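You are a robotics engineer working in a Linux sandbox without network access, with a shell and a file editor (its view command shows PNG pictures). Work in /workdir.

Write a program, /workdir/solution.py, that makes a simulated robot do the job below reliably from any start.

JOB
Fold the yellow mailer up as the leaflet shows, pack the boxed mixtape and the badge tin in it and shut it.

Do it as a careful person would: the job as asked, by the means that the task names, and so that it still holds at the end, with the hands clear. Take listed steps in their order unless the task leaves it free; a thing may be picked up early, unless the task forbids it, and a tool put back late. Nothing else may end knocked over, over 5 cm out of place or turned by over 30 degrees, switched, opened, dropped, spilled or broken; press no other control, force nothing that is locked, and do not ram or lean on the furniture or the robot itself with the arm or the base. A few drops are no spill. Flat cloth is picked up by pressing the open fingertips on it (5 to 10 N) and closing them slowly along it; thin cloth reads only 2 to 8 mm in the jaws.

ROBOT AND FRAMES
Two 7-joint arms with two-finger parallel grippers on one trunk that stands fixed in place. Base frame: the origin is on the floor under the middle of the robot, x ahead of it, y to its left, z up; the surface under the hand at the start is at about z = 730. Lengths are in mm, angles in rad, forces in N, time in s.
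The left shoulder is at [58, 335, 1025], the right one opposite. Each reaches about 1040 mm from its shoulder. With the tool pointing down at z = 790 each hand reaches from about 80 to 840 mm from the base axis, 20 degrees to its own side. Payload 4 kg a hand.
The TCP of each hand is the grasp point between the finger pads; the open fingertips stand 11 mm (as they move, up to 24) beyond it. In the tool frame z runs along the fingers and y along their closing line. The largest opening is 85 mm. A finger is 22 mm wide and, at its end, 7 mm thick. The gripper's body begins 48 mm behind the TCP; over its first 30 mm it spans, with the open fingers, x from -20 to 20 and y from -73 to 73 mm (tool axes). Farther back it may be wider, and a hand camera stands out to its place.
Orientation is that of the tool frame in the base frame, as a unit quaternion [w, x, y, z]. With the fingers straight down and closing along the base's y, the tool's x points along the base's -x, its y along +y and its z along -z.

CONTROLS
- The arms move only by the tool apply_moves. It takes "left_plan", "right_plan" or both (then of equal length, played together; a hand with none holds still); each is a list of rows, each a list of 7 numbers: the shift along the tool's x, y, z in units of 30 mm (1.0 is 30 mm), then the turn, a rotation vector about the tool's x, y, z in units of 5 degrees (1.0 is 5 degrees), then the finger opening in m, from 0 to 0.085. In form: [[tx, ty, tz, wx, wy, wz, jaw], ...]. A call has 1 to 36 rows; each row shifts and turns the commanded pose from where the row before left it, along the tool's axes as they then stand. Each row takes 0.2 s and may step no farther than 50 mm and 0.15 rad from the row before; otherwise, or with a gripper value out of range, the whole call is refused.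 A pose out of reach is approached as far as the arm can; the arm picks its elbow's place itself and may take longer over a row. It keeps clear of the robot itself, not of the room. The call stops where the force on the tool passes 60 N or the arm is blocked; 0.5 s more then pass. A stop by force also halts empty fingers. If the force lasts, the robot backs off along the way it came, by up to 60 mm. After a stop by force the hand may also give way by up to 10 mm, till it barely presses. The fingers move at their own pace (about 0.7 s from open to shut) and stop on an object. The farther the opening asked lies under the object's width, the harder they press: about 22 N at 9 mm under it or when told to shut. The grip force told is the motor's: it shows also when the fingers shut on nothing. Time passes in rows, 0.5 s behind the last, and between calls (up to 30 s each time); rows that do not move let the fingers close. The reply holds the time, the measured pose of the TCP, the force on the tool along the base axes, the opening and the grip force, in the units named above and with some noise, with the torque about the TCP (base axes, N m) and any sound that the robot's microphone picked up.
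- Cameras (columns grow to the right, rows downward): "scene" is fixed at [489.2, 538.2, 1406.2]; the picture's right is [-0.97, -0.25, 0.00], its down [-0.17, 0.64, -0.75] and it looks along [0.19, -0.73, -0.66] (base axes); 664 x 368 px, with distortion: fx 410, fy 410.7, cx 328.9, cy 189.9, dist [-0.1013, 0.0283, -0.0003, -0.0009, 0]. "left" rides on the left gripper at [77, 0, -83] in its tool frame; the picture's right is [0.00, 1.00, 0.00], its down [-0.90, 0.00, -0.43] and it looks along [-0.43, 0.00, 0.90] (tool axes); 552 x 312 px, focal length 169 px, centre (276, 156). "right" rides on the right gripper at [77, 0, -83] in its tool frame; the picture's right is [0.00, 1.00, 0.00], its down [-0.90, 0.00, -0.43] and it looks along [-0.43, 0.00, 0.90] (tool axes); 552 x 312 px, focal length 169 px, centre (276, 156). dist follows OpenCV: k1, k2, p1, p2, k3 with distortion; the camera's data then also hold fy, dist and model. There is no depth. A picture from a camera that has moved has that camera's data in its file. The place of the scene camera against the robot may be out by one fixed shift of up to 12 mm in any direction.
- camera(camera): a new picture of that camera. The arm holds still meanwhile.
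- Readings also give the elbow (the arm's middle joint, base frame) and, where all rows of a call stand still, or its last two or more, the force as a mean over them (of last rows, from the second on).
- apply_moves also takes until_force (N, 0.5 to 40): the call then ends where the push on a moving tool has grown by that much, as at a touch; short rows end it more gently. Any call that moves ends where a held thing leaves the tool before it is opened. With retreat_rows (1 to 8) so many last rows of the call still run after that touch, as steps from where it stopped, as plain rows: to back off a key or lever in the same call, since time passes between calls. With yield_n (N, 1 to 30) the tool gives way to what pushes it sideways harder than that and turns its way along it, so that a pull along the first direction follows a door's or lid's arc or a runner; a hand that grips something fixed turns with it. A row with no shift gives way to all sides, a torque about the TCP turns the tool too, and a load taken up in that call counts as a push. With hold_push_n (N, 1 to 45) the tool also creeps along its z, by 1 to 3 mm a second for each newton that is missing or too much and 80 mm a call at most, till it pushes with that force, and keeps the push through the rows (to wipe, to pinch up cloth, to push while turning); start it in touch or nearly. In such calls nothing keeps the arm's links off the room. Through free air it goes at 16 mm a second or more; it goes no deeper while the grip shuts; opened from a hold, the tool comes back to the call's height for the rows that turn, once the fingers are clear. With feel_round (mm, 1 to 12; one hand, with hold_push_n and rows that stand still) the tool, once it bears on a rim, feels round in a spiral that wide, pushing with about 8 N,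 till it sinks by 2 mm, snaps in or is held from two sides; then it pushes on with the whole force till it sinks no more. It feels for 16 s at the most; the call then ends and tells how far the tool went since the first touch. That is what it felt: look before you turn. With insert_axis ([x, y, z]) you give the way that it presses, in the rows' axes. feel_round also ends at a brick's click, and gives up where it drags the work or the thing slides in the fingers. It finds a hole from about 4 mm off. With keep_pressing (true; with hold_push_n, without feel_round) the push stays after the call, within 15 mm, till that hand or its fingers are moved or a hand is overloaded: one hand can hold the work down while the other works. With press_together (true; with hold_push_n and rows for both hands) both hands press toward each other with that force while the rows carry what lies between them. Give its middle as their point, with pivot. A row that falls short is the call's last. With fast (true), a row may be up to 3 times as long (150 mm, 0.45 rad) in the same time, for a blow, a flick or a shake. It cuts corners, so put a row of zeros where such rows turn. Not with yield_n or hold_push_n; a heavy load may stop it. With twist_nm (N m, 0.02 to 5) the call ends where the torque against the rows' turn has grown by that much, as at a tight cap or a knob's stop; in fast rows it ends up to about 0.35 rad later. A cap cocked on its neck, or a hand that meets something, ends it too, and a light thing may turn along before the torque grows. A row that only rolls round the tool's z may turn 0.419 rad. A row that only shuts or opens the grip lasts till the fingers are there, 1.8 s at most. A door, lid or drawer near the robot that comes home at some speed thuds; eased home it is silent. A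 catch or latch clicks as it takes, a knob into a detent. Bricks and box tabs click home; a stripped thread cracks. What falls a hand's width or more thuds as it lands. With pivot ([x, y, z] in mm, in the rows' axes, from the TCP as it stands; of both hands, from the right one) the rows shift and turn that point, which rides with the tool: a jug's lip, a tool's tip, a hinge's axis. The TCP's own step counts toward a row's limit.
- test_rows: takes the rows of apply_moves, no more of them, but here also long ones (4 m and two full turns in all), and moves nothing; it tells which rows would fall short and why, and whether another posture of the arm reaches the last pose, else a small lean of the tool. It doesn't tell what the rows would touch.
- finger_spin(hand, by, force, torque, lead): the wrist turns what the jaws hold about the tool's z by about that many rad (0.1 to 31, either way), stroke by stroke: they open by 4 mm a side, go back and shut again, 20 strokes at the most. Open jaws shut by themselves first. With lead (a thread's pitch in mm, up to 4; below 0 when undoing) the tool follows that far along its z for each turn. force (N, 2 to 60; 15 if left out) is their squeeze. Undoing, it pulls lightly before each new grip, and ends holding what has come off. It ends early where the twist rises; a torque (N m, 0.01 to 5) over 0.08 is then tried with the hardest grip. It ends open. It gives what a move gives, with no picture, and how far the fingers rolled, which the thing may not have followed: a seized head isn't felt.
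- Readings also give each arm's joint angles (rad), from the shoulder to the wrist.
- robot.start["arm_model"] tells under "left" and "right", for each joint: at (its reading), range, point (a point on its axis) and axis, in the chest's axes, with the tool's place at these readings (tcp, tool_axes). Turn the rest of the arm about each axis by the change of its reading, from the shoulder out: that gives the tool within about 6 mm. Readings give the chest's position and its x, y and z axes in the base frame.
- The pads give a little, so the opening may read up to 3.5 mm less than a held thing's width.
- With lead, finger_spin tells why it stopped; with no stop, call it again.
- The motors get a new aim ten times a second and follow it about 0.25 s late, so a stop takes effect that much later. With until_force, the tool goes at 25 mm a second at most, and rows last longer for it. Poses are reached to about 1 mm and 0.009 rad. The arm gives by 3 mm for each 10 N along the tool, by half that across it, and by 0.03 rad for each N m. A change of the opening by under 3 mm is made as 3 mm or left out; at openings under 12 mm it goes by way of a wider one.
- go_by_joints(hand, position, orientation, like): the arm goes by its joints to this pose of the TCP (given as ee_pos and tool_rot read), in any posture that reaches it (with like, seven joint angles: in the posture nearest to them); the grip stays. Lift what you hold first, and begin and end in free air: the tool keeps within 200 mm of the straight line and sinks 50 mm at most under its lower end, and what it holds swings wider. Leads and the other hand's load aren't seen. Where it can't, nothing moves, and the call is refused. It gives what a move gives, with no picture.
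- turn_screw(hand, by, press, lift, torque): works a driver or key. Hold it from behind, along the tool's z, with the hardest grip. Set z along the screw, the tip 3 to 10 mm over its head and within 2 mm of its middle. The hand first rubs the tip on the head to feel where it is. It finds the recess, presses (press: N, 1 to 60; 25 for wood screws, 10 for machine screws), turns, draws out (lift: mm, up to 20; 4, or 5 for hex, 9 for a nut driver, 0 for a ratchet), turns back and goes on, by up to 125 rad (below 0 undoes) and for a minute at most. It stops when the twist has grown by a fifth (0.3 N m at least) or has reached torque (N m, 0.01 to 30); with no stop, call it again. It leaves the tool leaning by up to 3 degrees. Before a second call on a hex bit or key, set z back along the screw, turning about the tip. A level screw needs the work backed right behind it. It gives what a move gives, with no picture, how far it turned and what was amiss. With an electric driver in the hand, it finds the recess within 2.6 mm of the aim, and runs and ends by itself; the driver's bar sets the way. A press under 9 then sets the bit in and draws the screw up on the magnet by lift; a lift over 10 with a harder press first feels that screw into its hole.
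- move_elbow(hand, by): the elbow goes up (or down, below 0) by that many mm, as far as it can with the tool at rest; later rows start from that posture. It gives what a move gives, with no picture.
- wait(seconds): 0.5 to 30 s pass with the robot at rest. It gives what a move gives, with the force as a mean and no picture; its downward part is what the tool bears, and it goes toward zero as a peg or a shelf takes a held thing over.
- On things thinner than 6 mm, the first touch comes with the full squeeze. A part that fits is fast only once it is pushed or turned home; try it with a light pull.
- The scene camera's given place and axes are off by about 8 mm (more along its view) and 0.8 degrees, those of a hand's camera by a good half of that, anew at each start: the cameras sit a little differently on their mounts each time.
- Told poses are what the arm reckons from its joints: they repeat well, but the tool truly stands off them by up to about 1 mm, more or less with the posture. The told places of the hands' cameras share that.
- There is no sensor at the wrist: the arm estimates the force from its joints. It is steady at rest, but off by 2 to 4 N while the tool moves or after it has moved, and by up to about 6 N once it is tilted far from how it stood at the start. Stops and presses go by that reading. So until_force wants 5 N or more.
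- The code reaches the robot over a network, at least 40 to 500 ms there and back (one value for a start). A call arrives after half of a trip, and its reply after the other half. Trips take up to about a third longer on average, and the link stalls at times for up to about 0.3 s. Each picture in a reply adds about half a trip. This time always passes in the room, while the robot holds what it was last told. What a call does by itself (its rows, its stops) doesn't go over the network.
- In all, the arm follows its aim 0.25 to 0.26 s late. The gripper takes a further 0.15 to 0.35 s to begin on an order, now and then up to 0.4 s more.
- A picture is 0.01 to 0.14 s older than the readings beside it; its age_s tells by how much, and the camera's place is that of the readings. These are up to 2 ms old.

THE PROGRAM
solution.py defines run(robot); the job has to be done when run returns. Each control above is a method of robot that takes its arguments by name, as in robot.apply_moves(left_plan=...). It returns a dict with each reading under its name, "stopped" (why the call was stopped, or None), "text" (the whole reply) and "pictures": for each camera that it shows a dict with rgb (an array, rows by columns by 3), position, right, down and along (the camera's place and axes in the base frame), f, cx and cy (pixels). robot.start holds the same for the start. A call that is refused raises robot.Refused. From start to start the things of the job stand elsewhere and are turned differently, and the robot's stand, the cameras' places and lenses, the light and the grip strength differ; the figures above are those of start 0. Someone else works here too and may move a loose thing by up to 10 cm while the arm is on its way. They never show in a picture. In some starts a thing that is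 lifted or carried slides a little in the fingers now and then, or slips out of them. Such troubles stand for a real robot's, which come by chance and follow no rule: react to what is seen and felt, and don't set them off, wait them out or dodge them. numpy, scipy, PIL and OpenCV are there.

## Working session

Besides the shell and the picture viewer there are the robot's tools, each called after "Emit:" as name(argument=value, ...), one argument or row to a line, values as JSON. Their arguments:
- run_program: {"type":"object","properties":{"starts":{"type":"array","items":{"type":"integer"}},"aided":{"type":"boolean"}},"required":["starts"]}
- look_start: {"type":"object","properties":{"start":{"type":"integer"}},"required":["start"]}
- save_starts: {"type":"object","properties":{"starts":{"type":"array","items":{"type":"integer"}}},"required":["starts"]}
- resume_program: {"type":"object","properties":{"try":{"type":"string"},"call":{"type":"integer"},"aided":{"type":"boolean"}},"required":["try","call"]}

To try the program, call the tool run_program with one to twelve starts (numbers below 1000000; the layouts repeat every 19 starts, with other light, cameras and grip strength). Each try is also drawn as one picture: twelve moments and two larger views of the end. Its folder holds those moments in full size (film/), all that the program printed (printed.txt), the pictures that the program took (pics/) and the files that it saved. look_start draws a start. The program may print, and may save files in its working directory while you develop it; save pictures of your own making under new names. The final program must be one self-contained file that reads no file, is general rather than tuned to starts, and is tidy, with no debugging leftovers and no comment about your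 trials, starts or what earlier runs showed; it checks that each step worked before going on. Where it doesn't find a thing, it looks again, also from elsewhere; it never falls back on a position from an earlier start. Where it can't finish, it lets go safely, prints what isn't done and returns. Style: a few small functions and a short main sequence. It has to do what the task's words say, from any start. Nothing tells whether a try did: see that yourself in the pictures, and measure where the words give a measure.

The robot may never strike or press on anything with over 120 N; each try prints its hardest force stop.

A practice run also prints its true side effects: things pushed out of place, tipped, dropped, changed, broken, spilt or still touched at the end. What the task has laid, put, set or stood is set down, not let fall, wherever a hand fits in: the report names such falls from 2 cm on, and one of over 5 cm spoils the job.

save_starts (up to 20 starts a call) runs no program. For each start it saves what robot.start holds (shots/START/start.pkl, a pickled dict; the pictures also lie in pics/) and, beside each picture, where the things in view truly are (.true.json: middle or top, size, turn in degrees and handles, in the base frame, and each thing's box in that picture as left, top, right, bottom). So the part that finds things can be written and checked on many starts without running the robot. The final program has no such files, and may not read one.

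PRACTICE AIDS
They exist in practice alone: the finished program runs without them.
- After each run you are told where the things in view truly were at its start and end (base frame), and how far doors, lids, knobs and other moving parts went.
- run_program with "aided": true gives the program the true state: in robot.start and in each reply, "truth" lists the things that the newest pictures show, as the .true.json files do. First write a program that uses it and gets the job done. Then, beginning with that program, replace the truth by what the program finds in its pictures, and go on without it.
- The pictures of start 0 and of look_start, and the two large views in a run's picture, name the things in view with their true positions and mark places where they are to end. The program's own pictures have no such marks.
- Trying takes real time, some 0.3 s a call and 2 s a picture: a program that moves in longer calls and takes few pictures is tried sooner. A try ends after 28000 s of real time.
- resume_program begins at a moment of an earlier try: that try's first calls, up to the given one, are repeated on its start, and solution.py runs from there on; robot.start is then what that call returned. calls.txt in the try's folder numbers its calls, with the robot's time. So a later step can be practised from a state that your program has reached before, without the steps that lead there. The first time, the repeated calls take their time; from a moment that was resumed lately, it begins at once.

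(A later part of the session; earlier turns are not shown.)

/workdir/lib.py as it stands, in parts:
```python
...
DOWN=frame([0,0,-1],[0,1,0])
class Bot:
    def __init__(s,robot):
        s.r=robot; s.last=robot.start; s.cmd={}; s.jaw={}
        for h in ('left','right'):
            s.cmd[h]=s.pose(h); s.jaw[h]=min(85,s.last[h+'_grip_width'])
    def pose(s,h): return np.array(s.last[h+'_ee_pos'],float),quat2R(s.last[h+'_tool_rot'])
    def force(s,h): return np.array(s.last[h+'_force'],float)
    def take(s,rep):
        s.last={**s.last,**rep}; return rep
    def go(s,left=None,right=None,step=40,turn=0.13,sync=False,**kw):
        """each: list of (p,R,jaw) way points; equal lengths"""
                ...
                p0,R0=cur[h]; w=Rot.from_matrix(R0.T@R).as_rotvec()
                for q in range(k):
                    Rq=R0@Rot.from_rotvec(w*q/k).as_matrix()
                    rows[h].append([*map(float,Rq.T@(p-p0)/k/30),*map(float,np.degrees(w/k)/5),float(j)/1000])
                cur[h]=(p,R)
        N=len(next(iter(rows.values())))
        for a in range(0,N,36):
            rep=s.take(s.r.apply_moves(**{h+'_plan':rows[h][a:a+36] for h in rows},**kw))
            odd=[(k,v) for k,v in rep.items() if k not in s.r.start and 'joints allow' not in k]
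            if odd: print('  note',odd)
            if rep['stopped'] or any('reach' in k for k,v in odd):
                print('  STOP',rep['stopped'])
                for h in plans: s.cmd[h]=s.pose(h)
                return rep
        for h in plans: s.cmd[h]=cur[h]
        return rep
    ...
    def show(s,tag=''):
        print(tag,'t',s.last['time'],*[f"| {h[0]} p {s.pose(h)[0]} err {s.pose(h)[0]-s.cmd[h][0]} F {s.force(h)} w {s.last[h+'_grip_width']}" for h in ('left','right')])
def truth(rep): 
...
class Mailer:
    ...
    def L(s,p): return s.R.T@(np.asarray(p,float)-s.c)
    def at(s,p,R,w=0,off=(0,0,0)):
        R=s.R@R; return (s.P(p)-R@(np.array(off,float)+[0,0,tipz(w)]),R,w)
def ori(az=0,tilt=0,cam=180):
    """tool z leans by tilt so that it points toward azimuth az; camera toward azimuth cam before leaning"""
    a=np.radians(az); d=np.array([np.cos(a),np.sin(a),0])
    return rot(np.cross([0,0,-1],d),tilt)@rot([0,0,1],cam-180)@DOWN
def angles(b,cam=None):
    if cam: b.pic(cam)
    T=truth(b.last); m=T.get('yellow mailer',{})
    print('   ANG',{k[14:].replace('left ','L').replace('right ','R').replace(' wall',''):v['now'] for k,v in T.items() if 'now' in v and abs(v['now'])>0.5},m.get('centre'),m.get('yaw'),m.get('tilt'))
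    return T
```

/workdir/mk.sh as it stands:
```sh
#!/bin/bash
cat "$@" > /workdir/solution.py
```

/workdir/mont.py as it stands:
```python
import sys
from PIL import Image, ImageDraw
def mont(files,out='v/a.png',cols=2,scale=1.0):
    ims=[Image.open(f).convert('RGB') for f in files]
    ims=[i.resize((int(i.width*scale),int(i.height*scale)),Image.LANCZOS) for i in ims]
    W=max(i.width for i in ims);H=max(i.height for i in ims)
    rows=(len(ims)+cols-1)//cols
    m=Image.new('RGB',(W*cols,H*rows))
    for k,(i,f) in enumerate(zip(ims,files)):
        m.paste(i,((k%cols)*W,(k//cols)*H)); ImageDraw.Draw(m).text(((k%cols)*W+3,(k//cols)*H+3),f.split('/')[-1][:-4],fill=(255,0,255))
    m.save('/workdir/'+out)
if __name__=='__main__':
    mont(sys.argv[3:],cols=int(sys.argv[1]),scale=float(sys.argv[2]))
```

Emit:
run_program(
  starts=[4],
  aided=true,
)

```text
start 4: the program ran to its end; ended at 40 s after 29 calls; force stops 0; side effects: tape mailer is still touched; picture: runs/003_start4/film.png
truly, at the start (base frame, mm): yellow mailer middle [619.0, -1.0, 731.0], turned -93.0 degrees; boxed mixtape middle [876.0, 204.0, 764.0], turned -106.0 degrees; yellow mailer inside top [623.0, -2.0, 733.0], turned -93.0 degrees; badge tin middle [735.0, -231.0, 740.0], turned -75.0 degrees; yellow mailer left front ear middle [549.0, 125.0, 731.0], turned to -0.0 degrees (shut 90.0, open 0.0); yellow mailer right front ear middle [538.0, -120.0, 731.0], turned to -0.0 degrees (shut 90.0, open 0.0); yellow mailer left inner wall middle [627.0, 182.0, 731.0], turned to 0.0 degrees (shut 90.0, open 0.0); yellow mailer left wall top middle [626.0, 154.0, 731.0], turned to 0.0 degrees (shut 90.0, open 0.0); yellow mailer right inner wall middle [610.0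, -184.0, 731.0], turned to 0.0 degrees (shut 90.0, open 0.0); yellow mailer left outer wall middle [624.0, 127.0, 731.0], turned to 0.0 degrees (shut 90.0, open 0.0); yellow mailer right wall top middle [612.0, -157.0, 731.0], turned to 0.0 degrees (shut 90.0, open 0.0); yellow mailer right outer wall middle [613.0, -129.0, 731.0], turned to 0.0 degrees (shut 90.0, open 0.0); yellow mailer front wall middle [542.0, 2.0, 731.0], turned to 0.0 degrees (shut 90.0, open 0.0); yellow mailer left back ear middle [700.0, 118.0, 731.0], turned to 0.0 degrees (shut 90.0, open 0.0); yellow mailer right back ear middle [689.0, -127.0, 731.0], turned to 0.0 degrees (shut 90.0, open 0.0); yellow mailer back wall middle [696.0, -5.0, 731.0], turned to -0.0 degrees (shut 90.0, open 0.0)
truly, at the end (base frame, mm): yellow mailer middle [619.0, -2.0, 731.0], turned -93.0 degrees; boxed mixtape middle [876.0, 204.0, 764.0], turned -106.0 degrees; yellow mailer inside top [623.0, -2.0, 733.0], turned -93.0 degrees; badge tin middle [735.0, -231.0, 740.0], turned -75.0 degrees; yellow mailer left outer wall middle [625.0, 126.0, 732.0], turned to 0.0 degrees (shut 90.0, open 0.0); yellow mailer front wall middle [542.0, 2.0, 732.0], turned to 0.0 degrees (shut 90.0, open 0.0); yellow mailer right front ear middle [538.0, -121.0, 732.0], turned to -0.0 degrees (shut 90.0, open 0.0); yellow mailer left back ear middle [700.0, 117.0, 732.0], turned to 0.0 degrees (shut 90.0, open 0.0); yellow mailer back wall middle [696.0, -5.0, 731.0], turned to 0.0 degrees (shut 90.0, open 0.0); yellow mailer left wall top middle [626.0, 154.0, 732.0], turned to -0.0 degrees (shut 90.0, open 0.0); yellow mailer left front ear middle [549.0, 124.0, 732.0], turned to 0.0 degrees (shut 90.0, open 0.0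); yellow mailer left inner wall middle [627.0, 181.0, 732.0], turned to -0.0 degrees (shut 90.0, open 0.0); yellow mailer right outer wall middle [613.0, -130.0, 731.0], turned to -0.0 degrees (shut 90.0, open 0.0); yellow mailer left lid wing middle [778.0, 101.0, 731.0], turned to 0.0 degrees (shut 90.0, open 0.0); yellow mailer lid middle [771.0, -9.0, 731.0], turned to -0.0 degrees (shut 90.0, open 0.0); yellow mailer right wall top middle [612.0, -158.0, 731.0], turned to 0.0 degrees (shut 90.0, open 0.0)
truly, parts that move: yellow mailer left front ear turns from 90 (shut) to 0 (open) degrees: -0 at the start, -0 to -0 on the way, 0 at the end; yellow mailer right front ear turns from 90 (shut) to 0 (open) degrees: -0 at the start, -0 to -0 on the way, -0 at the end; yellow mailer left inner wall turns from 90 (shut) to 0 (open) degrees: 0 at the start, 0 to 0 on the way, -0 at the end; yellow mailer left wall top turns from 90 (shut) to 0 (open) degrees: 0 at the start, 0 to 0 on the way, -0 at the end; yellow mailer right inner wall turns from 90 (shut) to 0 (open) degrees: 0 at the start, 0 to 0 on the way, 0 at the end; yellow mailer left outer wall turns from 90 (shut) to 0 (open) degrees: 0 at the start, 0 to 0 on the way, 0 at the end; yellow mailer right wall top turns from 90 (shut) to 0 (open) degrees: 0 at the start, 0 to 0 on the way, 0 at the end; yellow mailer right outer wall turns from 90 (shut) to 0 (open) degrees: 0 at the start, 0 to 0 on the way, -0 at the end
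62.3 759. ] err [-0.1 -0.4  0. ] F [ 0.   0.6 -0.3] w 0.0 | r p [498.1 -54.6 754.1] err [0. 0. 0.] F [-0.2 -0.2  1.3] w 0.0
  note [('left_mean force', [-0.24, 0.44, -0.45]), ('right_mean force', [-0.04, 0.16, 0.95])]
still t 28.7 | l p [647.   62.4 759. ] err [ 0.  -0.3  0. ] F [-0.3  0.4 -0.5] w 0.0 | r p [498.  -54.4 754.1] err [-0.1  0.2  0. ] F [0.2 0.4 1. ] w 0.0
  note [('left_mean force', [-0.24, 0.4, -0.57]), ('right_mean force', [-0.06, 0.26, 0.88])]
still t 29.8 | l p [647.   62.4 759. ] err [ 0.  -0.3  0. ] F [-0.2  0.5 -0.6] w 0.0 | r p [498.1 -54.5 754.1] err [0.  0.1 0. ] F [0.  0.1 0.9] w 0.0
 t 30.6 | l p [647.   62.5 759. ] err [ 0.  -0.2  0. ] F [-0.2  0.4 -0.6] w 0.0 | r p [499.  -55.6 757.1] err [ 0.7 -0.2 -0.1] F [-0.4 -0.1 -1. ] w 0.0
  note [('left_mean force', [-0.19, 0.5, -0.59]), ('right_mean force', [-0.2, -0.49, -1.01])]
1.5 t 31.9 | l p [647.   62.4 759. ] err [ 0.  -0.3  0. ] F [-0.2  0.5 -0.6] w 0.0 | r p [498.9 -55.5 756.4] err [ 0.6 -0.1  0.7] F [-0.2 -0.4 -1. ] w 0.0
  note [('left_mean force', [-0.14, 0.5, -0.61]), ('right_mean force', [-1.04, -0.51, -0.42])]
0.5 t 33.3 | l p [647.   62.4 759. ] err [ 0.  -0.3  0. ] F [-0.2  0.5 -0.6] w 0.0 | r p [498.7 -55.6 755.1] err [ 0.4 -0.2  0.4] F [-1.2 -0.5 -0.5] w 0.0
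  note [('left_mean force', [-0.15, 0.48, -0.59]), ('right_mean force', [0.26, -0.77, -0.18])]
0 t 34.6 | l p [647.   62.4 759. ] err [ 0.  -0.3  0. ] F [-0.1  0.5 -0.6] w 0.0 | r p [499.  -55.6 754.1] err [ 0.7 -0.2 -0.1] F [ 0.1 -0.8 -0.1] w 0.0
  note [('left_mean force', [-0.14, 0.47, -0.58]), ('right_mean force', [0.3, -0.77, -0.19])]
-0.5 t 36.0 | l p [647.   62.4 759. ] err [ 0.  -0.3  0. ] F [-0.2  0.5 -0.6] w 0.0 | r p [499.  -55.6 754.1] err [ 0.7 -0.2  0.4] F [ 0.3 -0.8 -0.3] w 0.0
  note [('left_mean force', [-0.14, 0.44, -0.62]), ('right_mean force', [0.13, 0.13, 2.96])]
-1 t 37.5 | l p [647.   62.4 759. ] err [ 0.  -0.3  0. ] F [-0.1  0.4 -0.7] w 0.0 | r p [499.2 -55.5 754. ] err [ 0.9 -0.1  0.8] F [0.3 0.4 3.2] w 0.0
  note [('left_mean force', [-0.16, 0.45, -0.63]), ('right_mean force', [1.17, 0.48, 4.89])]
-2 t 38.8 | l p [647.   62.4 759.1] err [ 0.  -0.3  0.1] F [-0.2  0.5 -0.7] w 0.0 | r p [499.1 -55.5 754. ] err [ 0.8 -0.1  1.8] F [1.4 0.4 4.9] w 0.0
  note [('left_mean force', [-0.2, 0.47, -0.6]), ('right_mean force', [-0.02, 0.39, 0.58])]
0.7 t 40.2 | l p [647.   62.4 759. ] err [ 0.  -0.3  0. ] F [-0.2  0.4 -0.5] w 0.0 | r p [498.5 -55.9 755. ] err [ 0.2 -0.5  0.1] F [-0.2  0.1  0.6] w 0.0
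```

```bash
cd /workdir; head -c 3300 runs/003_start4/printed.txt; cd runs/003_start4/pics; ls *.png; python3 /workdir/mont.py 2 1.5 $(ls *.png | grep -v ^000 | head -8)
```

```text
 t 3.2 | l p [599.6 100.  899.5] err [-0.4  0.  -0.5] F [-2.6  2.1  0.7] w 0.0 | r p [ 560.  -230.   999.7] err [ 0.   0.  -0.3] F [-1.2 -0.5  1.3] w 85.1
 t 6.7 | l p [599.7 100.2 899.7] err [-0.3  0.2 -0.3] F [-1.1  1.3  1.3] w 0.0 | r p [ 600.  -109.9  860.3] err [0.  0.1 0.3] F [-0.6  0.8  1.8] w 85.1
  note [('left_mean force', [-0.6, 0.02, 0.53]), ('right_mean force', [-0.09, 0.69, 1.19])]
  note [('left_mean force', [-0.47, 0.34, 0.63]), ('right_mean force', [-0.1, 0.69, 1.21])]
  note [('left_mean force', [-0.36, -0.26, -0.49]), ('right_mean force', [0.32, 1.02, 1.06])]
  note [('left_mean force', [-0.11, -0.03, -0.12]), ('right_mean force', [0.33, 1.03, 1.05])]
 t 22.1 | l p [646.2  61.8 789.9] err [-0.8  0.1  0. ] F [-0.9  1.6  0. ] w 0.0 | r p [498.6 -55.6 813.8] err [ 0.3 -0.2 -0.4] F [ 0.  -0.3  0.2] w 0.0
  note [('stopped in row 9 (left hand)', "the force on the tool changed by as much as was asked; the commanded pose now lies on the row's line, as far along as the tool got")]
  STOP stopped in row 9 (left hand): the force on the tool changed by as much as was asked; the commanded pose now lies on the row's line, as far along as the tool got
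held t 24.6 | l p [647.   62.7 759. ] err [0. 0. 0.] F [-0.4  1.   0.8] w 0.0 | r p [498.4 -55.3 813.8] err [ 0.1  0.1 -0.4] F [ 0.3 -0.8  0.7] w 0.0
[25.  64.9 29. ]
time: 24.6
left_ee_pos: [647.0, 62.7, 759.0]
left_tool_rot: [-0.216, -0.659, 0.689, -0.209]
left_force: [-0.4, 1.0, 0.8]
left_ft_torque: [-0.15, 0.06, 0.02]
left_grip_width: 0.0
left_grip_force: 24.0
left_joint angles: [-0.117, 1.161, -0.571, 1.229, -0.129, 0.77, 1.587]
left_elbow: [441.0, 381.0, 1195.9]
right_ee_pos: [498.4, -55.3, 813.8]
right_tool_rot: [0.0, 0.023, 1.0, 0.003]
right_force: [0.3, -0.8, 0.7]
right_ft_torque: [0.07, 0.0, 0.11]
right_grip_width: 0.0
right_grip_force: 19.0
right_joint angles: [0.236, 0.822, -0.55, 1.553, 0.504, 0.906, 2.14]
right_elbow: [358.8, -265.2, 1314.2]
left joints allow a turn about the tool's z of: [2.094, -5.236]
chest position: [-0.1, -0.0, 1024.9]
chest axes: [[1.0, 0.0, 0.0001], [0.0, 1.0, 0.0], [-0.0001, 0.0, 1.0]]
stopped in row 9 (left hand): the force on the tool changed by as much as was asked; the commanded pose now lies on the row's line, as far along as the tool got
 t 25.6 | l p [647.1  62.4 759. ] err [ 0.1 -0.3  0. ] F [-0.1  1.2  0.7] w 0.0 | r p [498.4 -54.7 761.4] err [ 0.1  0.7 -0.8] F [-1.6  0.   0.2] w 0.0
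  note [('stopped in row 6 (right hand)', "the force on the tool changed by as much as was asked; the commanded pose now lies on the row's line, as far along as the tool got")]
  STOP stopped in row 6 (right hand): the force on the tool changed by as much as was asked; the commanded pose now lies on the row's line, as far along as the tool got
touch t 27.5 | l p [646.9  62.3 759. ] err [-0.1 -0.4  0. ] F [ 0.   0.6 -0.3] w 0.0 | r p [498.1 -54.6 754.1] err [0. 0. 0.] F [-0.2 -0.2  1.3] w 0.0
  note [('left_mean force', [-0.24, 0.44, -0.45]), ('right_mean force', [-0.04, 0.16, 0.95])]
still t 28.7 | l p [647.   62.4 759. ] err [ 0.  -0.3  0. ] F [-0.3  0.4 -0.5] w 0.0 | r p [498.  -54.4 754.1] err [-0.1  0.2  0. ] F [0.2 0.4 1. ] w 0.0
  note [('left_mean force', [-0.24, 0.4, -0.57]), ('right_mean force', [-0.06, 0.26, 0.88])]
still t 29.8 | l p [647.   62.4 759.000_left.png
000_right.png
000_scene.png
004_right.png
006_right.png
010_right.png
012_right.png
016_right.png
034_right.png
035_left.png
```

View /workdir/v/a.png

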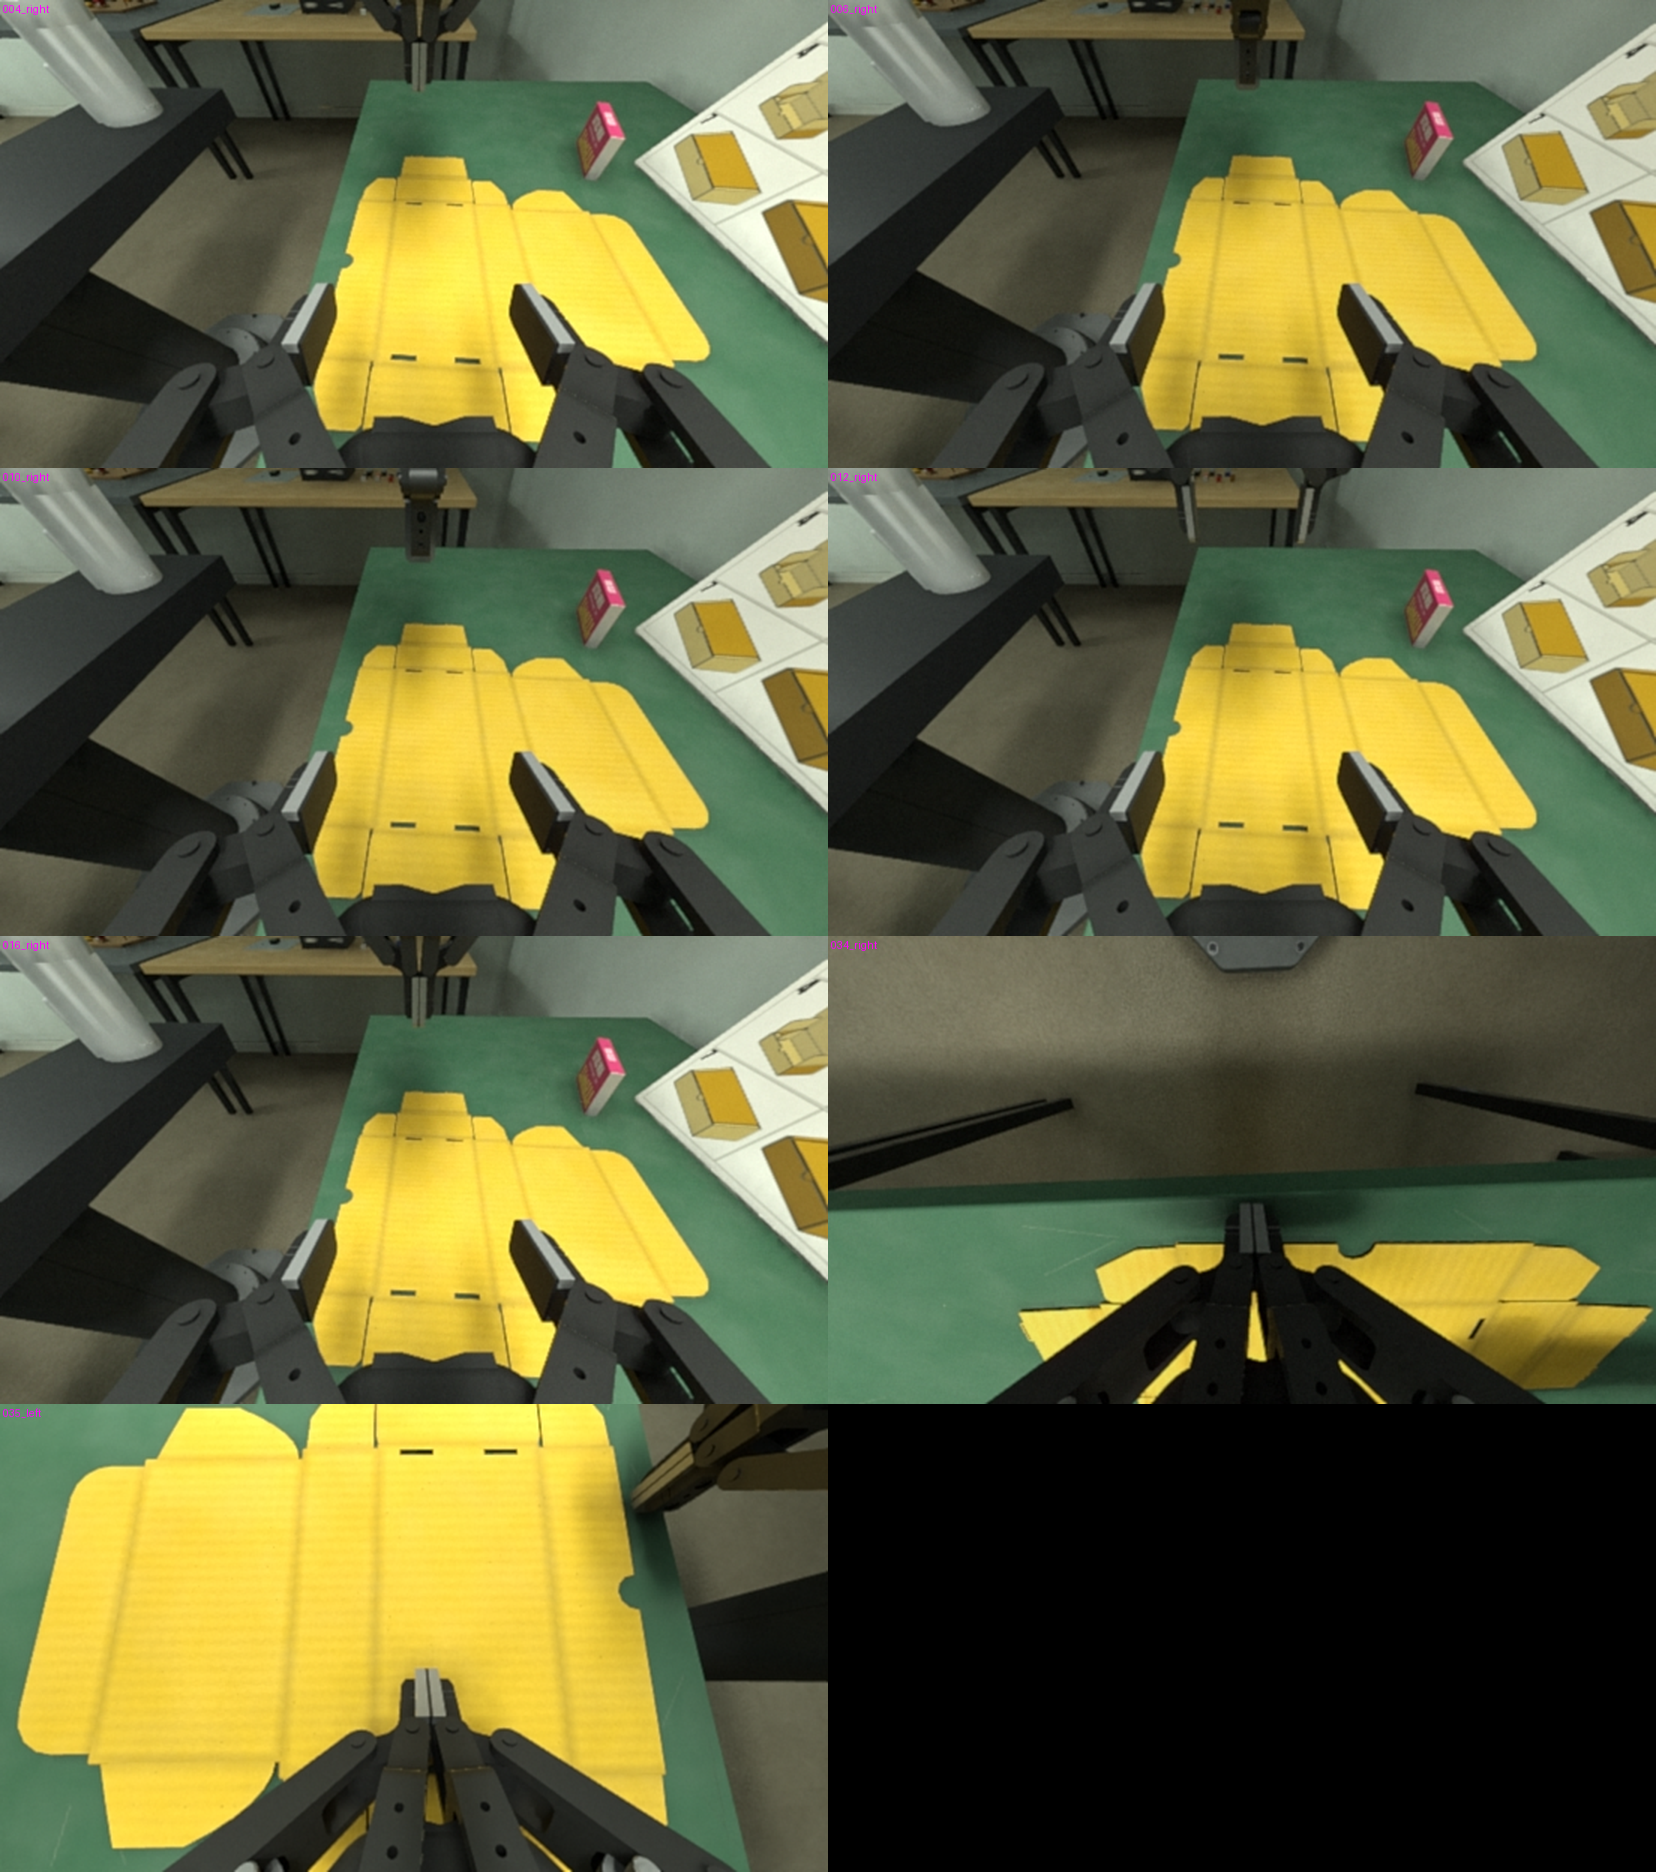

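```bash
cd /workdir; python3 - <<'E'
s=open('lib.py').read()
s=s.replace("""if k not in s.r.start and 'joints allow' not in k]""","""if k not in KNOWN and 'joints allow' not in k and 'mean force' not in k and not k.startswith('stopped')]""")
s=s.replace("print('  STOP',rep['stopped'])","print('  STOP',str(rep['stopped'])[:75])")
s=s.replace("class Bot:","""KNOWN={'stopped','text','time','chest position','chest axes','truth','pictures','arm_model'}|{h+'_'+k for h in('left','right') for k in ('ee_pos','tool_rot','force','ft_torque','grip_width','grip_force','joint angles','elbow')}
class Bot:""")
s=s.replace("""        print(tag,'t',s.last['time'],*[f"| {h[0]} p {s.pose(h)[0]} err {s.pose(h)[0]-s.cmd[h][0]} F {s.force(h)} w {s.last[h+'_grip_width']}" for h in ('left','right')])""","""        f=lambda v:'['+' '.join('%.1f'%x for x in v)+']'
        print(tag,*[f"| {h[0]} e{f(s.pose(h)[0]-s.cmd[h][0])} F{f(s.force(h))}" for h in ('left','right')])""")
open('lib.py','w').write(s)
E
cat > e3.py <<'E'
def run(robot):
    b=Bot(robot); M=Mailer((619,-1.5),-2.7)
    RL=ori(-90,35,cam=270); RR=ori(cam=180)
    p,R=b.cmd['left']; b.go(left=(p-[0,0,4],R,0)); b.show('hold')
    for x in (-115,-113,-112,-111,-110):
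        b.go(right=M.at((x,-60,0.7),RR)); b.show(x)
    for x,z in ((-109.5,3),(-109,6),(-108,10),(-104,16)):
        b.go(right=M.at((x,-60,z),RR)); b.show((x,z)); angles(b,'left')
    def tip(th,r=35):
        t=np.radians(th); return M.at((-52.5-r*np.cos(t)-1.5*np.sin(t)-11,-60,1.5+r*np.sin(t)-1.5*np.cos(t)),RR)
    b.go(right=[tip(30),tip(45)],step=5); b.show(); angles(b,'left')
    b.go(right=M.at((-125,-60,25),RR)); angles(b,'left')
    b.go(right=[tip(45),tip(60),tip(75),tip(90)],step=8); b.show(); angles(b,'left')
    b.go(right=M.at((-125,-60,35),RR)); angles(b,'left')
    robot.wait(seconds=10); angles(b,'left')
    for x in (-50,-40,-30):
        b.go(right=[M.at((-64,-60,30),RR),M.at((x,-60,30),RR)],step=8); b.show(); angles(b,'left')
        b.go(right=M.at((-100,-60,35),RR)); angles(b,'left')
    robot.wait(seconds=20); angles(b,'left')
E
./mk.sh lib.py e3.py
```

```text
(no output)
```

Emit:
resume_program(
  try="runs/003_start4",
  call=29,
  aided=true,
)

```text
start 4: the program ran to its end; ended at 97 s after 38 calls; force stops 0; side effects: tape mailer is still touched; picture: runs/004_start4/film.png
truly, at the start (base frame, mm): yellow mailer middle [619.0, -1.0, 731.0], turned -93.0 degrees; boxed mixtape middle [876.0, 204.0, 764.0], turned -106.0 degrees; yellow mailer inside top [623.0, -2.0, 733.0], turned -93.0 degrees; badge tin middle [735.0, -231.0, 740.0], turned -75.0 degrees; yellow mailer left front ear middle [549.0, 125.0, 731.0], turned to -0.0 degrees (shut 90.0, open 0.0); yellow mailer right front ear middle [538.0, -120.0, 731.0], turned to -0.0 degrees (shut 90.0, open 0.0); yellow mailer left inner wall middle [627.0, 182.0, 731.0], turned to 0.0 degrees (shut 90.0, open 0.0); yellow mailer left wall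 top middle [626.0, 154.0, 731.0], turned to 0.0 degrees (shut 90.0, open 0.0); yellow mailer right inner wall middle [610.0, -184.0, 731.0], turned to 0.0 degrees (shut 90.0, open 0.0); yellow mailer left outer wall middle [624.0, 127.0, 731.0], turned to 0.0 degrees (shut 90.0, open 0.0); yellow mailer right wall top middle [612.0, -157.0, 731.0], turned to 0.0 degrees (shut 90.0, open 0.0); yellow mailer right outer wall middle [613.0, -129.0, 731.0], turned to 0.0 degrees (shut 90.0, open 0.0); yellow mailer front wall middle [542.0, 2.0, 731.0], turned to 0.0 degrees (shut 90.0, open 0.0); yellow mailer left back ear middle [700.0, 118.0, 731.0], turned to 0.0 degrees (shut 90.0, open 0.0); yellow mailer right back ear middle [689.0, -127.0, 731.0], turned to 0.0 degrees (shut 90.0, open 0.0); yellow mailer back wall middle [696.0, -5.0, 731.0], turned to -0.0 degrees (shut 90.0, open 0.0)
truly, at the end (base frame, mm): yellow mailer middle [621.0, -3.0, 731.0], turned -92.0 degrees; boxed mixtape middle [876.0, 204.0, 764.0], turned -106.0 degrees; yellow mailer inside top [625.0, -3.0, 733.0], turned -92.0 degrees; badge tin middle [735.0, -231.0, 740.0], turned -75.0 degrees; yellow mailer left outer wall middle [625.0, 125.0, 731.0], turned to 0.0 degrees (shut 90.0, open 0.0); yellow mailer left back ear middle [700.0, 118.0, 732.0], turned to 0.0 degrees (shut 90.0, open 0.0); yellow mailer front wall middle [544.0, 0.0, 732.0], turned to 0.0 degrees (shut 90.0, open 0.0); yellow mailer back wall middle [698.0, -5.0, 731.0], turned to 0.0 degrees (shut 90.0, open 0.0); yellow mailer right front ear middle [542.0, -123.0, 732.0], turned to -0.0 degrees (shut 90.0, open 0.0); yellow mailer left wall top middle [626.0, 153.0, 732.0], turned to -0.0 degrees (shut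 90.0, open 0.0); yellow mailer left front ear middle [549.0, 122.0, 732.0], turned to 0.0 degrees (shut 90.0, open 0.0); yellow mailer left inner wall middle [627.0, 181.0, 732.0], turned to -0.0 degrees (shut 90.0, open 0.0); yellow mailer right outer wall middle [618.0, -131.0, 732.0], turned to 0.0 degrees (shut 90.0, open 0.0); yellow mailer left lid wing middle [778.0, 102.0, 731.0], turned to 0.0 degrees (shut 90.0, open 0.0); yellow mailer lid middle [774.0, -7.0, 732.0], turned to -0.0 degrees (shut 90.0, open 0.0); yellow mailer right wall top middle [617.0, -158.0, 732.0], turned to -0.0 degrees (shut 90.0, open 0.0)
truly, parts that move: yellow mailer left front ear turns from 90 (shut) to 0 (open) degrees: -0 at the start, -0 to -0 on the way, 0 at the end; yellow mailer right front ear turns from 90 (shut) to 0 (open) degrees: -0 at the start, -0 to -0 on the way, -0 at the end; yellow mailer left inner wall turns from 90 (shut) to 0 (open) degrees: 0 at the start, 0 to 0 on the way, -0 at the end; yellow mailer left wall top turns from 90 (shut) to 0 (open) degrees: 0 at the start, 0 to 0 on the way, -0 at the end; yellow mailer right inner wall turns from 90 (shut) to 0 (open) degrees: 0 at the start, 0 to 0 on the way, -0 at the end; yellow mailer left outer wall turns from 90 (shut) to 0 (open) degrees: 0 at the start, 0 to 0 on the way, 0 at the end; yellow mailer right wall top turns from 90 (shut) to 0 (open) degrees: 0 at the start, 0 to 0 on the way, -0 at the end; yellow mailer right outer wall turns from 90 (shut) to 0 (open) degrees: 0 at the start, 0 to 0 on the way, 0 at the end
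hold | l e[0.1 0.0 3.8] F[-2.0 1.7 4.9] | r e[-0.1 0.0 0.0] F[-0.2 0.2 0.2]
-115 | l e[0.1 0.0 3.8] F[-2.0 1.7 4.9] | r e[-0.1 0.2 -0.5] F[-1.7 0.1 0.6]
-113 | l e[0.2 0.0 3.8] F[-2.0 1.7 5.0] | r e[-0.3 0.3 -0.4] F[-1.7 -0.4 -0.6]
-112 | l e[0.3 -0.1 3.8] F[-1.8 1.9 4.8] | r e[0.0 -0.0 -0.5] F[-2.8 -0.2 0.6]
-111 | l e[0.7 -0.1 3.8] F[-1.4 1.6 4.6] | r e[-0.1 -0.2 -0.3] F[-3.5 1.0 0.8]
-110 | l e[0.9 -0.1 3.8] F[-1.0 1.5 4.5] | r e[-0.5 0.1 -0.1] F[-2.9 -0.6 0.1]
(-109.5, 3) | l e[1.2 -0.2 3.8] F[-0.5 1.4 4.6] | r e[0.4 -0.4 -0.7] F[-2.6 -0.9 -1.6]
   ANG {} [621.0, -3.0, 731.0] -92.0 0
(-109, 6) | l e[1.2 -0.2 3.8] F[-0.6 1.4 4.5] | r e[0.7 0.1 -0.0] F[-0.9 0.1 -0.2]
   ANG {} [621.0, -3.0, 731.0] -92.0 0
(-108, 10) | l e[1.2 -0.2 3.8] F[-0.5 1.3 4.5] | r e[0.0 0.2 -0.3] F[-0.7 -0.3 0.4]
   ANG {} [621.0, -3.0, 731.0] -92.0 0
(-104, 16) | l e[1.2 -0.2 3.8] F[-0.9 1.6 5.1] | r e[0.2 -0.1 -0.6] F[-0.5 -0.3 -1.6]
   ANG {} [621.0, -3.0, 731.0] -92.0 0
 | l e[1.2 -0.2 3.8] F[-0.5 1.3 4.5] | r e[0.4 -0.2 -0.6] F[-1.0 -0.6 -1.1]
   ANG {} [621.0, -3.0, 731.0] -92.0 0
   ANG {} [621.0, -3.0, 731.0] -92.0 0
 | l e[1.2 -0.2 3.8] F[-0.7 1.5 4.9] | r e[-0.0 -0.0 -0.4] F[-1.0 0.0 -0.4]
   ANG {} [621.0, -3.0, 731.0] -92.0 0
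   ANG {} [621.0, -3.0, 731.0] -92.0 0
   ANG {} [621.0, -3.0, 731.0] -92.0 0
 | l e[1.2 -0.2 3.8] F[-0.5 1.2 4.4] | r e[-0.6 -0.4 -0.9] F[-1.3 0.4 0.1]
   ANG {} [621.0, -3.0, 731.0] -92.0 0
   ANG {} [621.0, -3.0, 731.0] -92.0 0
 | l e[1.2 -0.2 3.8] F[-0.5 1.2 4.3] | r e[-0.4 -0.2 -0.2] F[-0.9 -1.0 -0.3]
   ANG {} [621.0, -3.0, 731.0] -92.0 0
   ANG {} [621.0, -3.0, 731.0] -92.0 0
 | l e[1.2 -0.2 3.8] F[-0.5 1.2 4.3] | r e[-0.3 0.2 -0.9] F[-1.4 -1.4 1.4]
   ANG {} [621.0, -3.0, 731.0] -92.0 0
   ANG {} [621.0, -3.0, 731.0] -92.0 0
   ANG {} [621.0, -3.0, 731.0] -92.0 0
```

```bash
cd /workdir; cat >> lib.py <<'E'
def press(b,h,N):
    f0=b.force(h)[2]
    p,R=b.cmd[h]; b.go(**{h:(p-[0,0,25],R,None)},until_force=6,step=4)
    for i in range(4):
        f=b.force(h)[2]-f0
        if f>0.8*N: break
        p,R=b.cmd[h]; b.go(**{h:(p-[0,0,(N-f)/3.5],R,None)})
    b.show('pressed')
E
cat > e3.py <<'E'
def run(robot):
    b=Bot(robot); M=Mailer((619,-1.5),-2.7)
    RL=ori(-90,40,cam=270); RR=ori(cam=180); Y=-30
    b.go(left=M.at((20,50,20),RL,30),right=M.at((-118,Y,5),RR))
    b.go(left=M.at((15,0,18),RL,30)); press(b,'left',25)
    for x in (-115,-113,-112,-111,-110):
        b.go(right=M.at((x,Y,0.7),RR)); b.show(x)
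    for x,z in ((-110,2),(-109.5,4),(-108,10)):
        b.go(right=M.at((x,Y,z),RR)); b.show((x,z)); angles(b,'left')
E
./mk.sh lib.py e3.py
```

```text
(no output)
```

Emit:
resume_program(
  try="runs/003_start4",
  call=29,
  aided=true,
)

```text
start 4: the program ran to its end; ended at 54 s after 18 calls; force stops 0; side effects: tape mailer is still touched; picture: runs/005_start4/film.png
truly, at the start (base frame, mm): yellow mailer middle [619.0, -1.0, 731.0], turned -93.0 degrees; boxed mixtape middle [876.0, 204.0, 764.0], turned -106.0 degrees; yellow mailer inside top [623.0, -2.0, 733.0], turned -93.0 degrees; badge tin middle [735.0, -231.0, 740.0], turned -75.0 degrees; yellow mailer left front ear middle [549.0, 125.0, 731.0], turned to -0.0 degrees (shut 90.0, open 0.0); yellow mailer right front ear middle [538.0, -120.0, 731.0], turned to -0.0 degrees (shut 90.0, open 0.0); yellow mailer left inner wall middle [627.0, 182.0, 731.0], turned to 0.0 degrees (shut 90.0, open 0.0); yellow mailer left wall top middle [626.0, 154.0, 731.0], turned to 0.0 degrees (shut 90.0, open 0.0); yellow mailer right inner wall middle [610.0, -184.0, 731.0], turned to 0.0 degrees (shut 90.0, open 0.0); yellow mailer left outer wall middle [624.0, 127.0, 731.0], turned to 0.0 degrees (shut 90.0, open 0.0); yellow mailer right wall top middle [612.0, -157.0, 731.0], turned to 0.0 degrees (shut 90.0, open 0.0); yellow mailer right outer wall middle [613.0, -129.0, 731.0], turned to 0.0 degrees (shut 90.0, open 0.0); yellow mailer front wall middle [542.0, 2.0, 731.0], turned to 0.0 degrees (shut 90.0, open 0.0); yellow mailer left back ear middle [700.0, 118.0, 731.0], turned to 0.0 degrees (shut 90.0, open 0.0); yellow mailer right back ear middle [689.0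, -127.0, 731.0], turned to 0.0 degrees (shut 90.0, open 0.0); yellow mailer back wall middle [696.0, -5.0, 731.0], turned to -0.0 degrees (shut 90.0, open 0.0)
truly, at the end (base frame, mm): yellow mailer middle [621.0, -3.0, 731.0], turned -92.0 degrees; boxed mixtape middle [876.0, 204.0, 764.0], turned -106.0 degrees; yellow mailer inside top [625.0, -3.0, 733.0], turned -92.0 degrees; badge tin middle [735.0, -231.0, 740.0], turned -75.0 degrees; yellow mailer front wall middle [545.0, 0.0, 732.0], turned to 1.0 degrees (shut 90.0, open 0.0); yellow mailer back wall middle [698.0, -6.0, 732.0], turned to 0.1 degrees (shut 90.0, open 0.0); yellow mailer right front ear middle [541.0, -122.0, 732.0], turned to 0.0 degrees (shut 90.0, open 0.0); yellow mailer left outer wall middle [627.0, 125.0, 732.0], turned to 0.1 degrees (shut 90.0, open 0.0); yellow mailer lid middle [774.0, -9.0, 732.0], turned to -0.0 degrees (shut 90.0, open 0.0); yellow mailer left front ear middle [551.0, 123.0, 732.0], turned to 0.0 degrees (shut 90.0, open 0.0); yellow mailer left wall top middle [628.0, 153.0, 732.0], turned to -0.0 degrees (shut 90.0, open 0.0); yellow mailer right outer wall middle [616.0, -131.0, 731.0], turned to 0.0 degrees (shut 90.0, open 0.0); yellow mailer right back ear middle [692.0, -129.0, 732.0], turned to 0.0 degrees (shut 90.0, open 0.0); yellow mailer left lid wing middle [779.0, 100.0, 732.0], turned to 0.0 degrees (shut 90.0, open 0.0); yellow mailer left inner wall middle [629.0, 180.0, 732.0], turned to -0.0 degrees (shut 90.0, open 0.0); yellow mailer right wall top middle [615.0, -159.0, 732.0], turned to -0.0 degrees (shut 90.0, open 0.0)
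truly, parts that move: yellow mailer left front ear turns from 90 (shut) to 0 (open) degrees: -0 at the start, -0 to -0 on the way, 0 at the end; yellow mailer right front ear turns from 90 (shut) to 0 (open) degrees: -0 at the start, -0 to -0 on the way, 0 at the end; yellow mailer left inner wall turns from 90 (shut) to 0 (open) degrees: 0 at the start, 0 to 0 on the way, -0 at the end; yellow mailer left wall top turns from 90 (shut) to 0 (open) degrees: 0 at the start, 0 to 0 on the way, -0 at the end; yellow mailer right inner wall turns from 90 (shut) to 0 (open) degrees: 0 at the start, 0 to 0 on the way, 0 at the end; yellow mailer left outer wall turns from 90 (shut) to 0 (open) degrees: 0 at the start, 0 to 0.1 on the way, 0.1 at the end; yellow mailer right wall top turns from 90 (shut) to 0 (open) degrees: 0 at the start, 0 to 0 on the way, -0 at the end; yellow mailer right outer wall turns from 90 (shut) to 0 (open) degrees: 0 at the start, 0 to 0 on the way, 0 at the end
  STOP stopped in row 5 (left hand): the force on the tool changed by as much as w
pressed | l e[1.3 -0.8 14.7] F[-4.7 3.9 20.9] | r e[-0.1 0.5 -0.2] F[0.1 -2.7 0.8]
-115 | l e[1.4 -0.6 14.6] F[-4.8 4.1 21.3] | r e[-0.7 0.3 -0.4] F[-1.8 0.4 1.3]
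-113 | l e[1.4 -0.6 14.6] F[-4.7 4.0 21.3] | r e[-0.4 0.7 -0.3] F[-1.0 0.5 -0.5]
-112 | l e[1.4 -0.7 14.6] F[-4.7 3.9 21.3] | r e[-0.3 0.4 0.2] F[-1.1 -0.2 -0.1]
-111 | l e[1.4 -0.7 14.6] F[-4.4 3.7 20.9] | r e[-0.3 0.4 -0.6] F[-2.3 0.9 -0.1]
-110 | l e[1.5 -0.7 14.6] F[-4.6 3.8 21.1] | r e[-1.3 0.7 -0.6] F[-3.9 0.0 -0.1]
(-110, 2) | l e[1.8 -0.9 14.6] F[-4.0 3.4 21.0] | r e[-1.0 0.1 -0.9] F[-4.1 1.8 -0.8]
   ANG {'front': 1.1} [620.0, -3.0, 731.0] -92.0 0
(-109.5, 4) | l e[1.8 -0.9 14.6] F[-3.9 3.3 20.9] | r e[-1.3 0.5 -1.0] F[-3.4 -0.3 -0.9]
   ANG {'front': 2.4} [621.0, -3.0, 731.0] -92.0 0
(-108, 10) | l e[2.5 -1.1 14.8] F[-3.3 4.1 20.9] | r e[-0.4 0.6 0.1] F[-0.3 -0.4 -1.1]
   ANG {'front': 1.0} [621.0, -3.0, 731.0] -92.0 0
```

```bash
cd /workdir; cat > e3.py <<'E'
def run(robot):
    b=Bot(robot); M=Mailer((620,-2.5),-2.3)
    RL=ori(-90,40,cam=270); RR=ori(cam=180); Y=-25
    b.go(left=M.at((20,50,20),RL,30),right=M.at((-120,Y,5),RR))
    b.go(left=M.at((15,-10,18),RL,30)); press(b,'left',28)
    b.go(right=M.at((-118,Y,0.3),RR))
    b.go(right=M.at((-100,Y,0.3),RR),until_force=5,step=2); b.show('touch'); x0=M.L(b.cmd['right'][0])[0]; print(x0)
    def arc(th,d):
        t=np.radians(th); r=49-d; return M.at((x0+49-r*np.cos(t),Y,0.3+r*np.sin(t)),RR)
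    b.go(right=arc(0,6)); b.show()
    for th in (10,20,30,45):
        b.go(right=[arc(th-5,6),arc(th,6)]); b.show(th); angles(b,'left')
    b.go(right=M.at((-135,Y,35),RR)); angles(b,'left')
    robot.wait(seconds=10); angles(b,'left')
E
./mk.sh lib.py e3.py
```

```text
(no output)
```

Emit:
resume_program(
  try="runs/003_start4",
  call=29,
  aided=true,
)

```text
start 4: the program ran to its end; ended at 67 s after 22 calls; force stops 0; side effects: tape mailer is still touched; picture: runs/006_start4/film.png
truly, at the start (base frame, mm): yellow mailer middle [619.0, -1.0, 731.0], turned -93.0 degrees; boxed mixtape middle [876.0, 204.0, 764.0], turned -106.0 degrees; yellow mailer inside top [623.0, -2.0, 733.0], turned -93.0 degrees; badge tin middle [735.0, -231.0, 740.0], turned -75.0 degrees; yellow mailer left front ear middle [549.0, 125.0, 731.0], turned to -0.0 degrees (shut 90.0, open 0.0); yellow mailer right front ear middle [538.0, -120.0, 731.0], turned to -0.0 degrees (shut 90.0, open 0.0); yellow mailer left inner wall middle [627.0, 182.0, 731.0], turned to 0.0 degrees (shut 90.0, open 0.0); yellow mailer left wall top middle [626.0, 154.0, 731.0], turned to 0.0 degrees (shut 90.0, open 0.0); yellow mailer right inner wall middle [610.0, -184.0, 731.0], turned to 0.0 degrees (shut 90.0, open 0.0); yellow mailer left outer wall middle [624.0, 127.0, 731.0], turned to 0.0 degrees (shut 90.0, open 0.0); yellow mailer right wall top middle [612.0, -157.0, 731.0], turned to 0.0 degrees (shut 90.0, open 0.0); yellow mailer right outer wall middle [613.0, -129.0, 731.0], turned to 0.0 degrees (shut 90.0, open 0.0); yellow mailer front wall middle [542.0, 2.0, 731.0], turned to 0.0 degrees (shut 90.0, open 0.0); yellow mailer left back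 ear middle [700.0, 118.0, 731.0], turned to 0.0 degrees (shut 90.0, open 0.0); yellow mailer right back ear middle [689.0, -127.0, 731.0], turned to 0.0 degrees (shut 90.0, open 0.0); yellow mailer back wall middle [696.0, -5.0, 731.0], turned to -0.0 degrees (shut 90.0, open 0.0)
truly, at the end (base frame, mm): yellow mailer middle [625.0, -3.0, 731.0], turned -92.0 degrees; boxed mixtape middle [876.0, 204.0, 764.0], turned -106.0 degrees; yellow mailer inside top [629.0, -3.0, 733.0], turned -92.0 degrees; badge tin middle [735.0, -231.0, 740.0], turned -75.0 degrees; yellow mailer back wall middle [702.0, -5.0, 731.0], turned to 0.0 degrees (shut 90.0, open 0.0); yellow mailer front wall middle [548.0, -1.0, 732.0], turned to 1.3 degrees (shut 90.0, open 0.0); yellow mailer left outer wall middle [629.0, 125.0, 732.0], turned to 0.0 degrees (shut 90.0, open 0.0); yellow mailer right front ear middle [546.0, -123.0, 732.0], turned to 0.0 degrees (shut 90.0, open 0.0); yellow mailer right outer wall middle [621.0, -131.0, 731.0], turned to 0.0 degrees (shut 90.0, open 0.0); yellow mailer lid middle [778.0, -8.0, 732.0], turned to -0.0 degrees (shut 90.0, open 0.0); yellow mailer right back ear middle [697.0, -128.0, 732.0], turned to 0.0 degrees (shut 90.0, open 0.0); yellow mailer left front ear middle [553.0, 122.0, 732.0], turned to 0.0 degrees (shut 90.0, open 0.0); yellow mailer left wall top middle [630.0, 153.0, 732.0], turned to -0.0 degrees (shut 90.0, open 0.0); yellow mailer right wall top middle [620.0, -159.0, 732.0], turned to -0.0 degrees (shut 90.0, open 0.0); yellow mailer left lid wing middle [782.0, 102.0, 732.0], turned to -0.0 degrees (shut 90.0, open 0.0); yellow mailer left inner wall middle [631.0, 180.0, 732.0], turned to -0.0 degrees (shut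 90.0, open 0.0)
truly, parts that move: yellow mailer left front ear turns from 90 (shut) to 0 (open) degrees: -0 at the start, -0 to -0 on the way, 0 at the end; yellow mailer right front ear turns from 90 (shut) to 0 (open) degrees: -0 at the start, -0 to -0 on the way, 0 at the end; yellow mailer left inner wall turns from 90 (shut) to 0 (open) degrees: 0 at the start, 0 to 0 on the way, -0 at the end; yellow mailer left wall top turns from 90 (shut) to 0 (open) degrees: 0 at the start, 0 to 0 on the way, -0 at the end; yellow mailer right inner wall turns from 90 (shut) to 0 (open) degrees: 0 at the start, 0 to 0 on the way, 0 at the end; yellow mailer left outer wall turns from 90 (shut) to 0 (open) degrees: 0 at the start, 0 to 0 on the way, 0 at the end; yellow mailer right wall top turns from 90 (shut) to 0 (open) degrees: 0 at the start, 0 to 0 on the way, -0 at the end; yellow mailer right outer wall turns from 90 (shut) to 0 (open) degrees: 0 at the start, 0 to 0 on the way, 0 at the end
  STOP stopped in row 5 (left hand): the force on the tool changed by as much as w
pressed | l e[0.5 -0.4 16.6] F[-5.1 4.5 24.1] | r e[-0.7 -0.0 -0.6] F[0.1 -1.6 0.3]
  STOP stopped in row 5 (right hand): the force on the tool changed by as much as 
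touch | l e[1.4 -0.5 17.3] F[-1.6 1.0 1.4] | r e[0.0 0.0 0.0] F[-2.9 -0.1 0.1]
-112.98955303587115
 | l e[1.8 -0.4 17.3] F[-0.5 -0.4 2.8] | r e[-0.9 0.1 -0.3] F[-2.3 -0.9 0.0]
10 | l e[1.9 -0.5 17.3] F[0.0 -0.8 3.0] | r e[0.9 -0.3 -0.4] F[-0.5 0.2 -1.0]
   ANG {'front': 1.4} [625.0, -3.0, 731.0] -92.0 0
20 | l e[1.9 -0.5 17.2] F[0.0 -0.7 3.1] | r e[-0.1 -0.2 -0.2] F[-0.8 -0.4 -0.5]
   ANG {'front': 1.4} [625.0, -3.0, 731.0] -92.0 0
30 | l e[1.9 -0.5 17.2] F[0.1 -0.7 3.1] | r e[-0.0 0.1 -0.7] F[-0.6 -0.6 -2.4]
   ANG {'front': 1.4} [625.0, -3.0, 731.0] -92.0 0
45 | l e[1.9 -0.5 17.2] F[0.0 -0.7 3.2] | r e[-0.2 -0.3 -0.5] F[-1.3 0.3 -1.2]
   ANG {'front': 1.4} [625.0, -3.0, 731.0] -92.0 0
   ANG {'front': 1.4} [625.0, -3.0, 731.0] -92.0 0
   ANG {'front': 1.3} [625.0, -3.0, 731.0] -92.0 0
```

```bash
cd /workdir; python3 - <<'E'
s=open('lib.py').read()
s=s.replace("for h in plans: s.cmd[h]=s.pose(h)\n                return","for h in s.cmd: s.cmd[h]=s.pose(h)\n                return")
s+='''
def hold(b,h,N):
    p,R=b.cmd[h]; b.go(**{h:(p-[0,0,25],R,None)},until_force=6,step=4)
    ax=[float(x) for x in b.cmd[h][1].T@[0,0,-1]]
    try: rep=b.go(**{h:[(None,None,None)]*8},hold_push_n=N,keep_pressing=True,insert_axis=ax)
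    except b.r.Refused as e:
        print('refused',e); rep=b.go(**{h:[(None,None,None)]*8},hold_push_n=N,keep_pressing=True)
    b.show('held')
'''
open('lib.py','w').write(s)
E
sed -i "s/press(b,'left',28)/hold(b,'left',25)/" e3.py
./mk.sh lib.py e3.py
```

```text
(no output)
```

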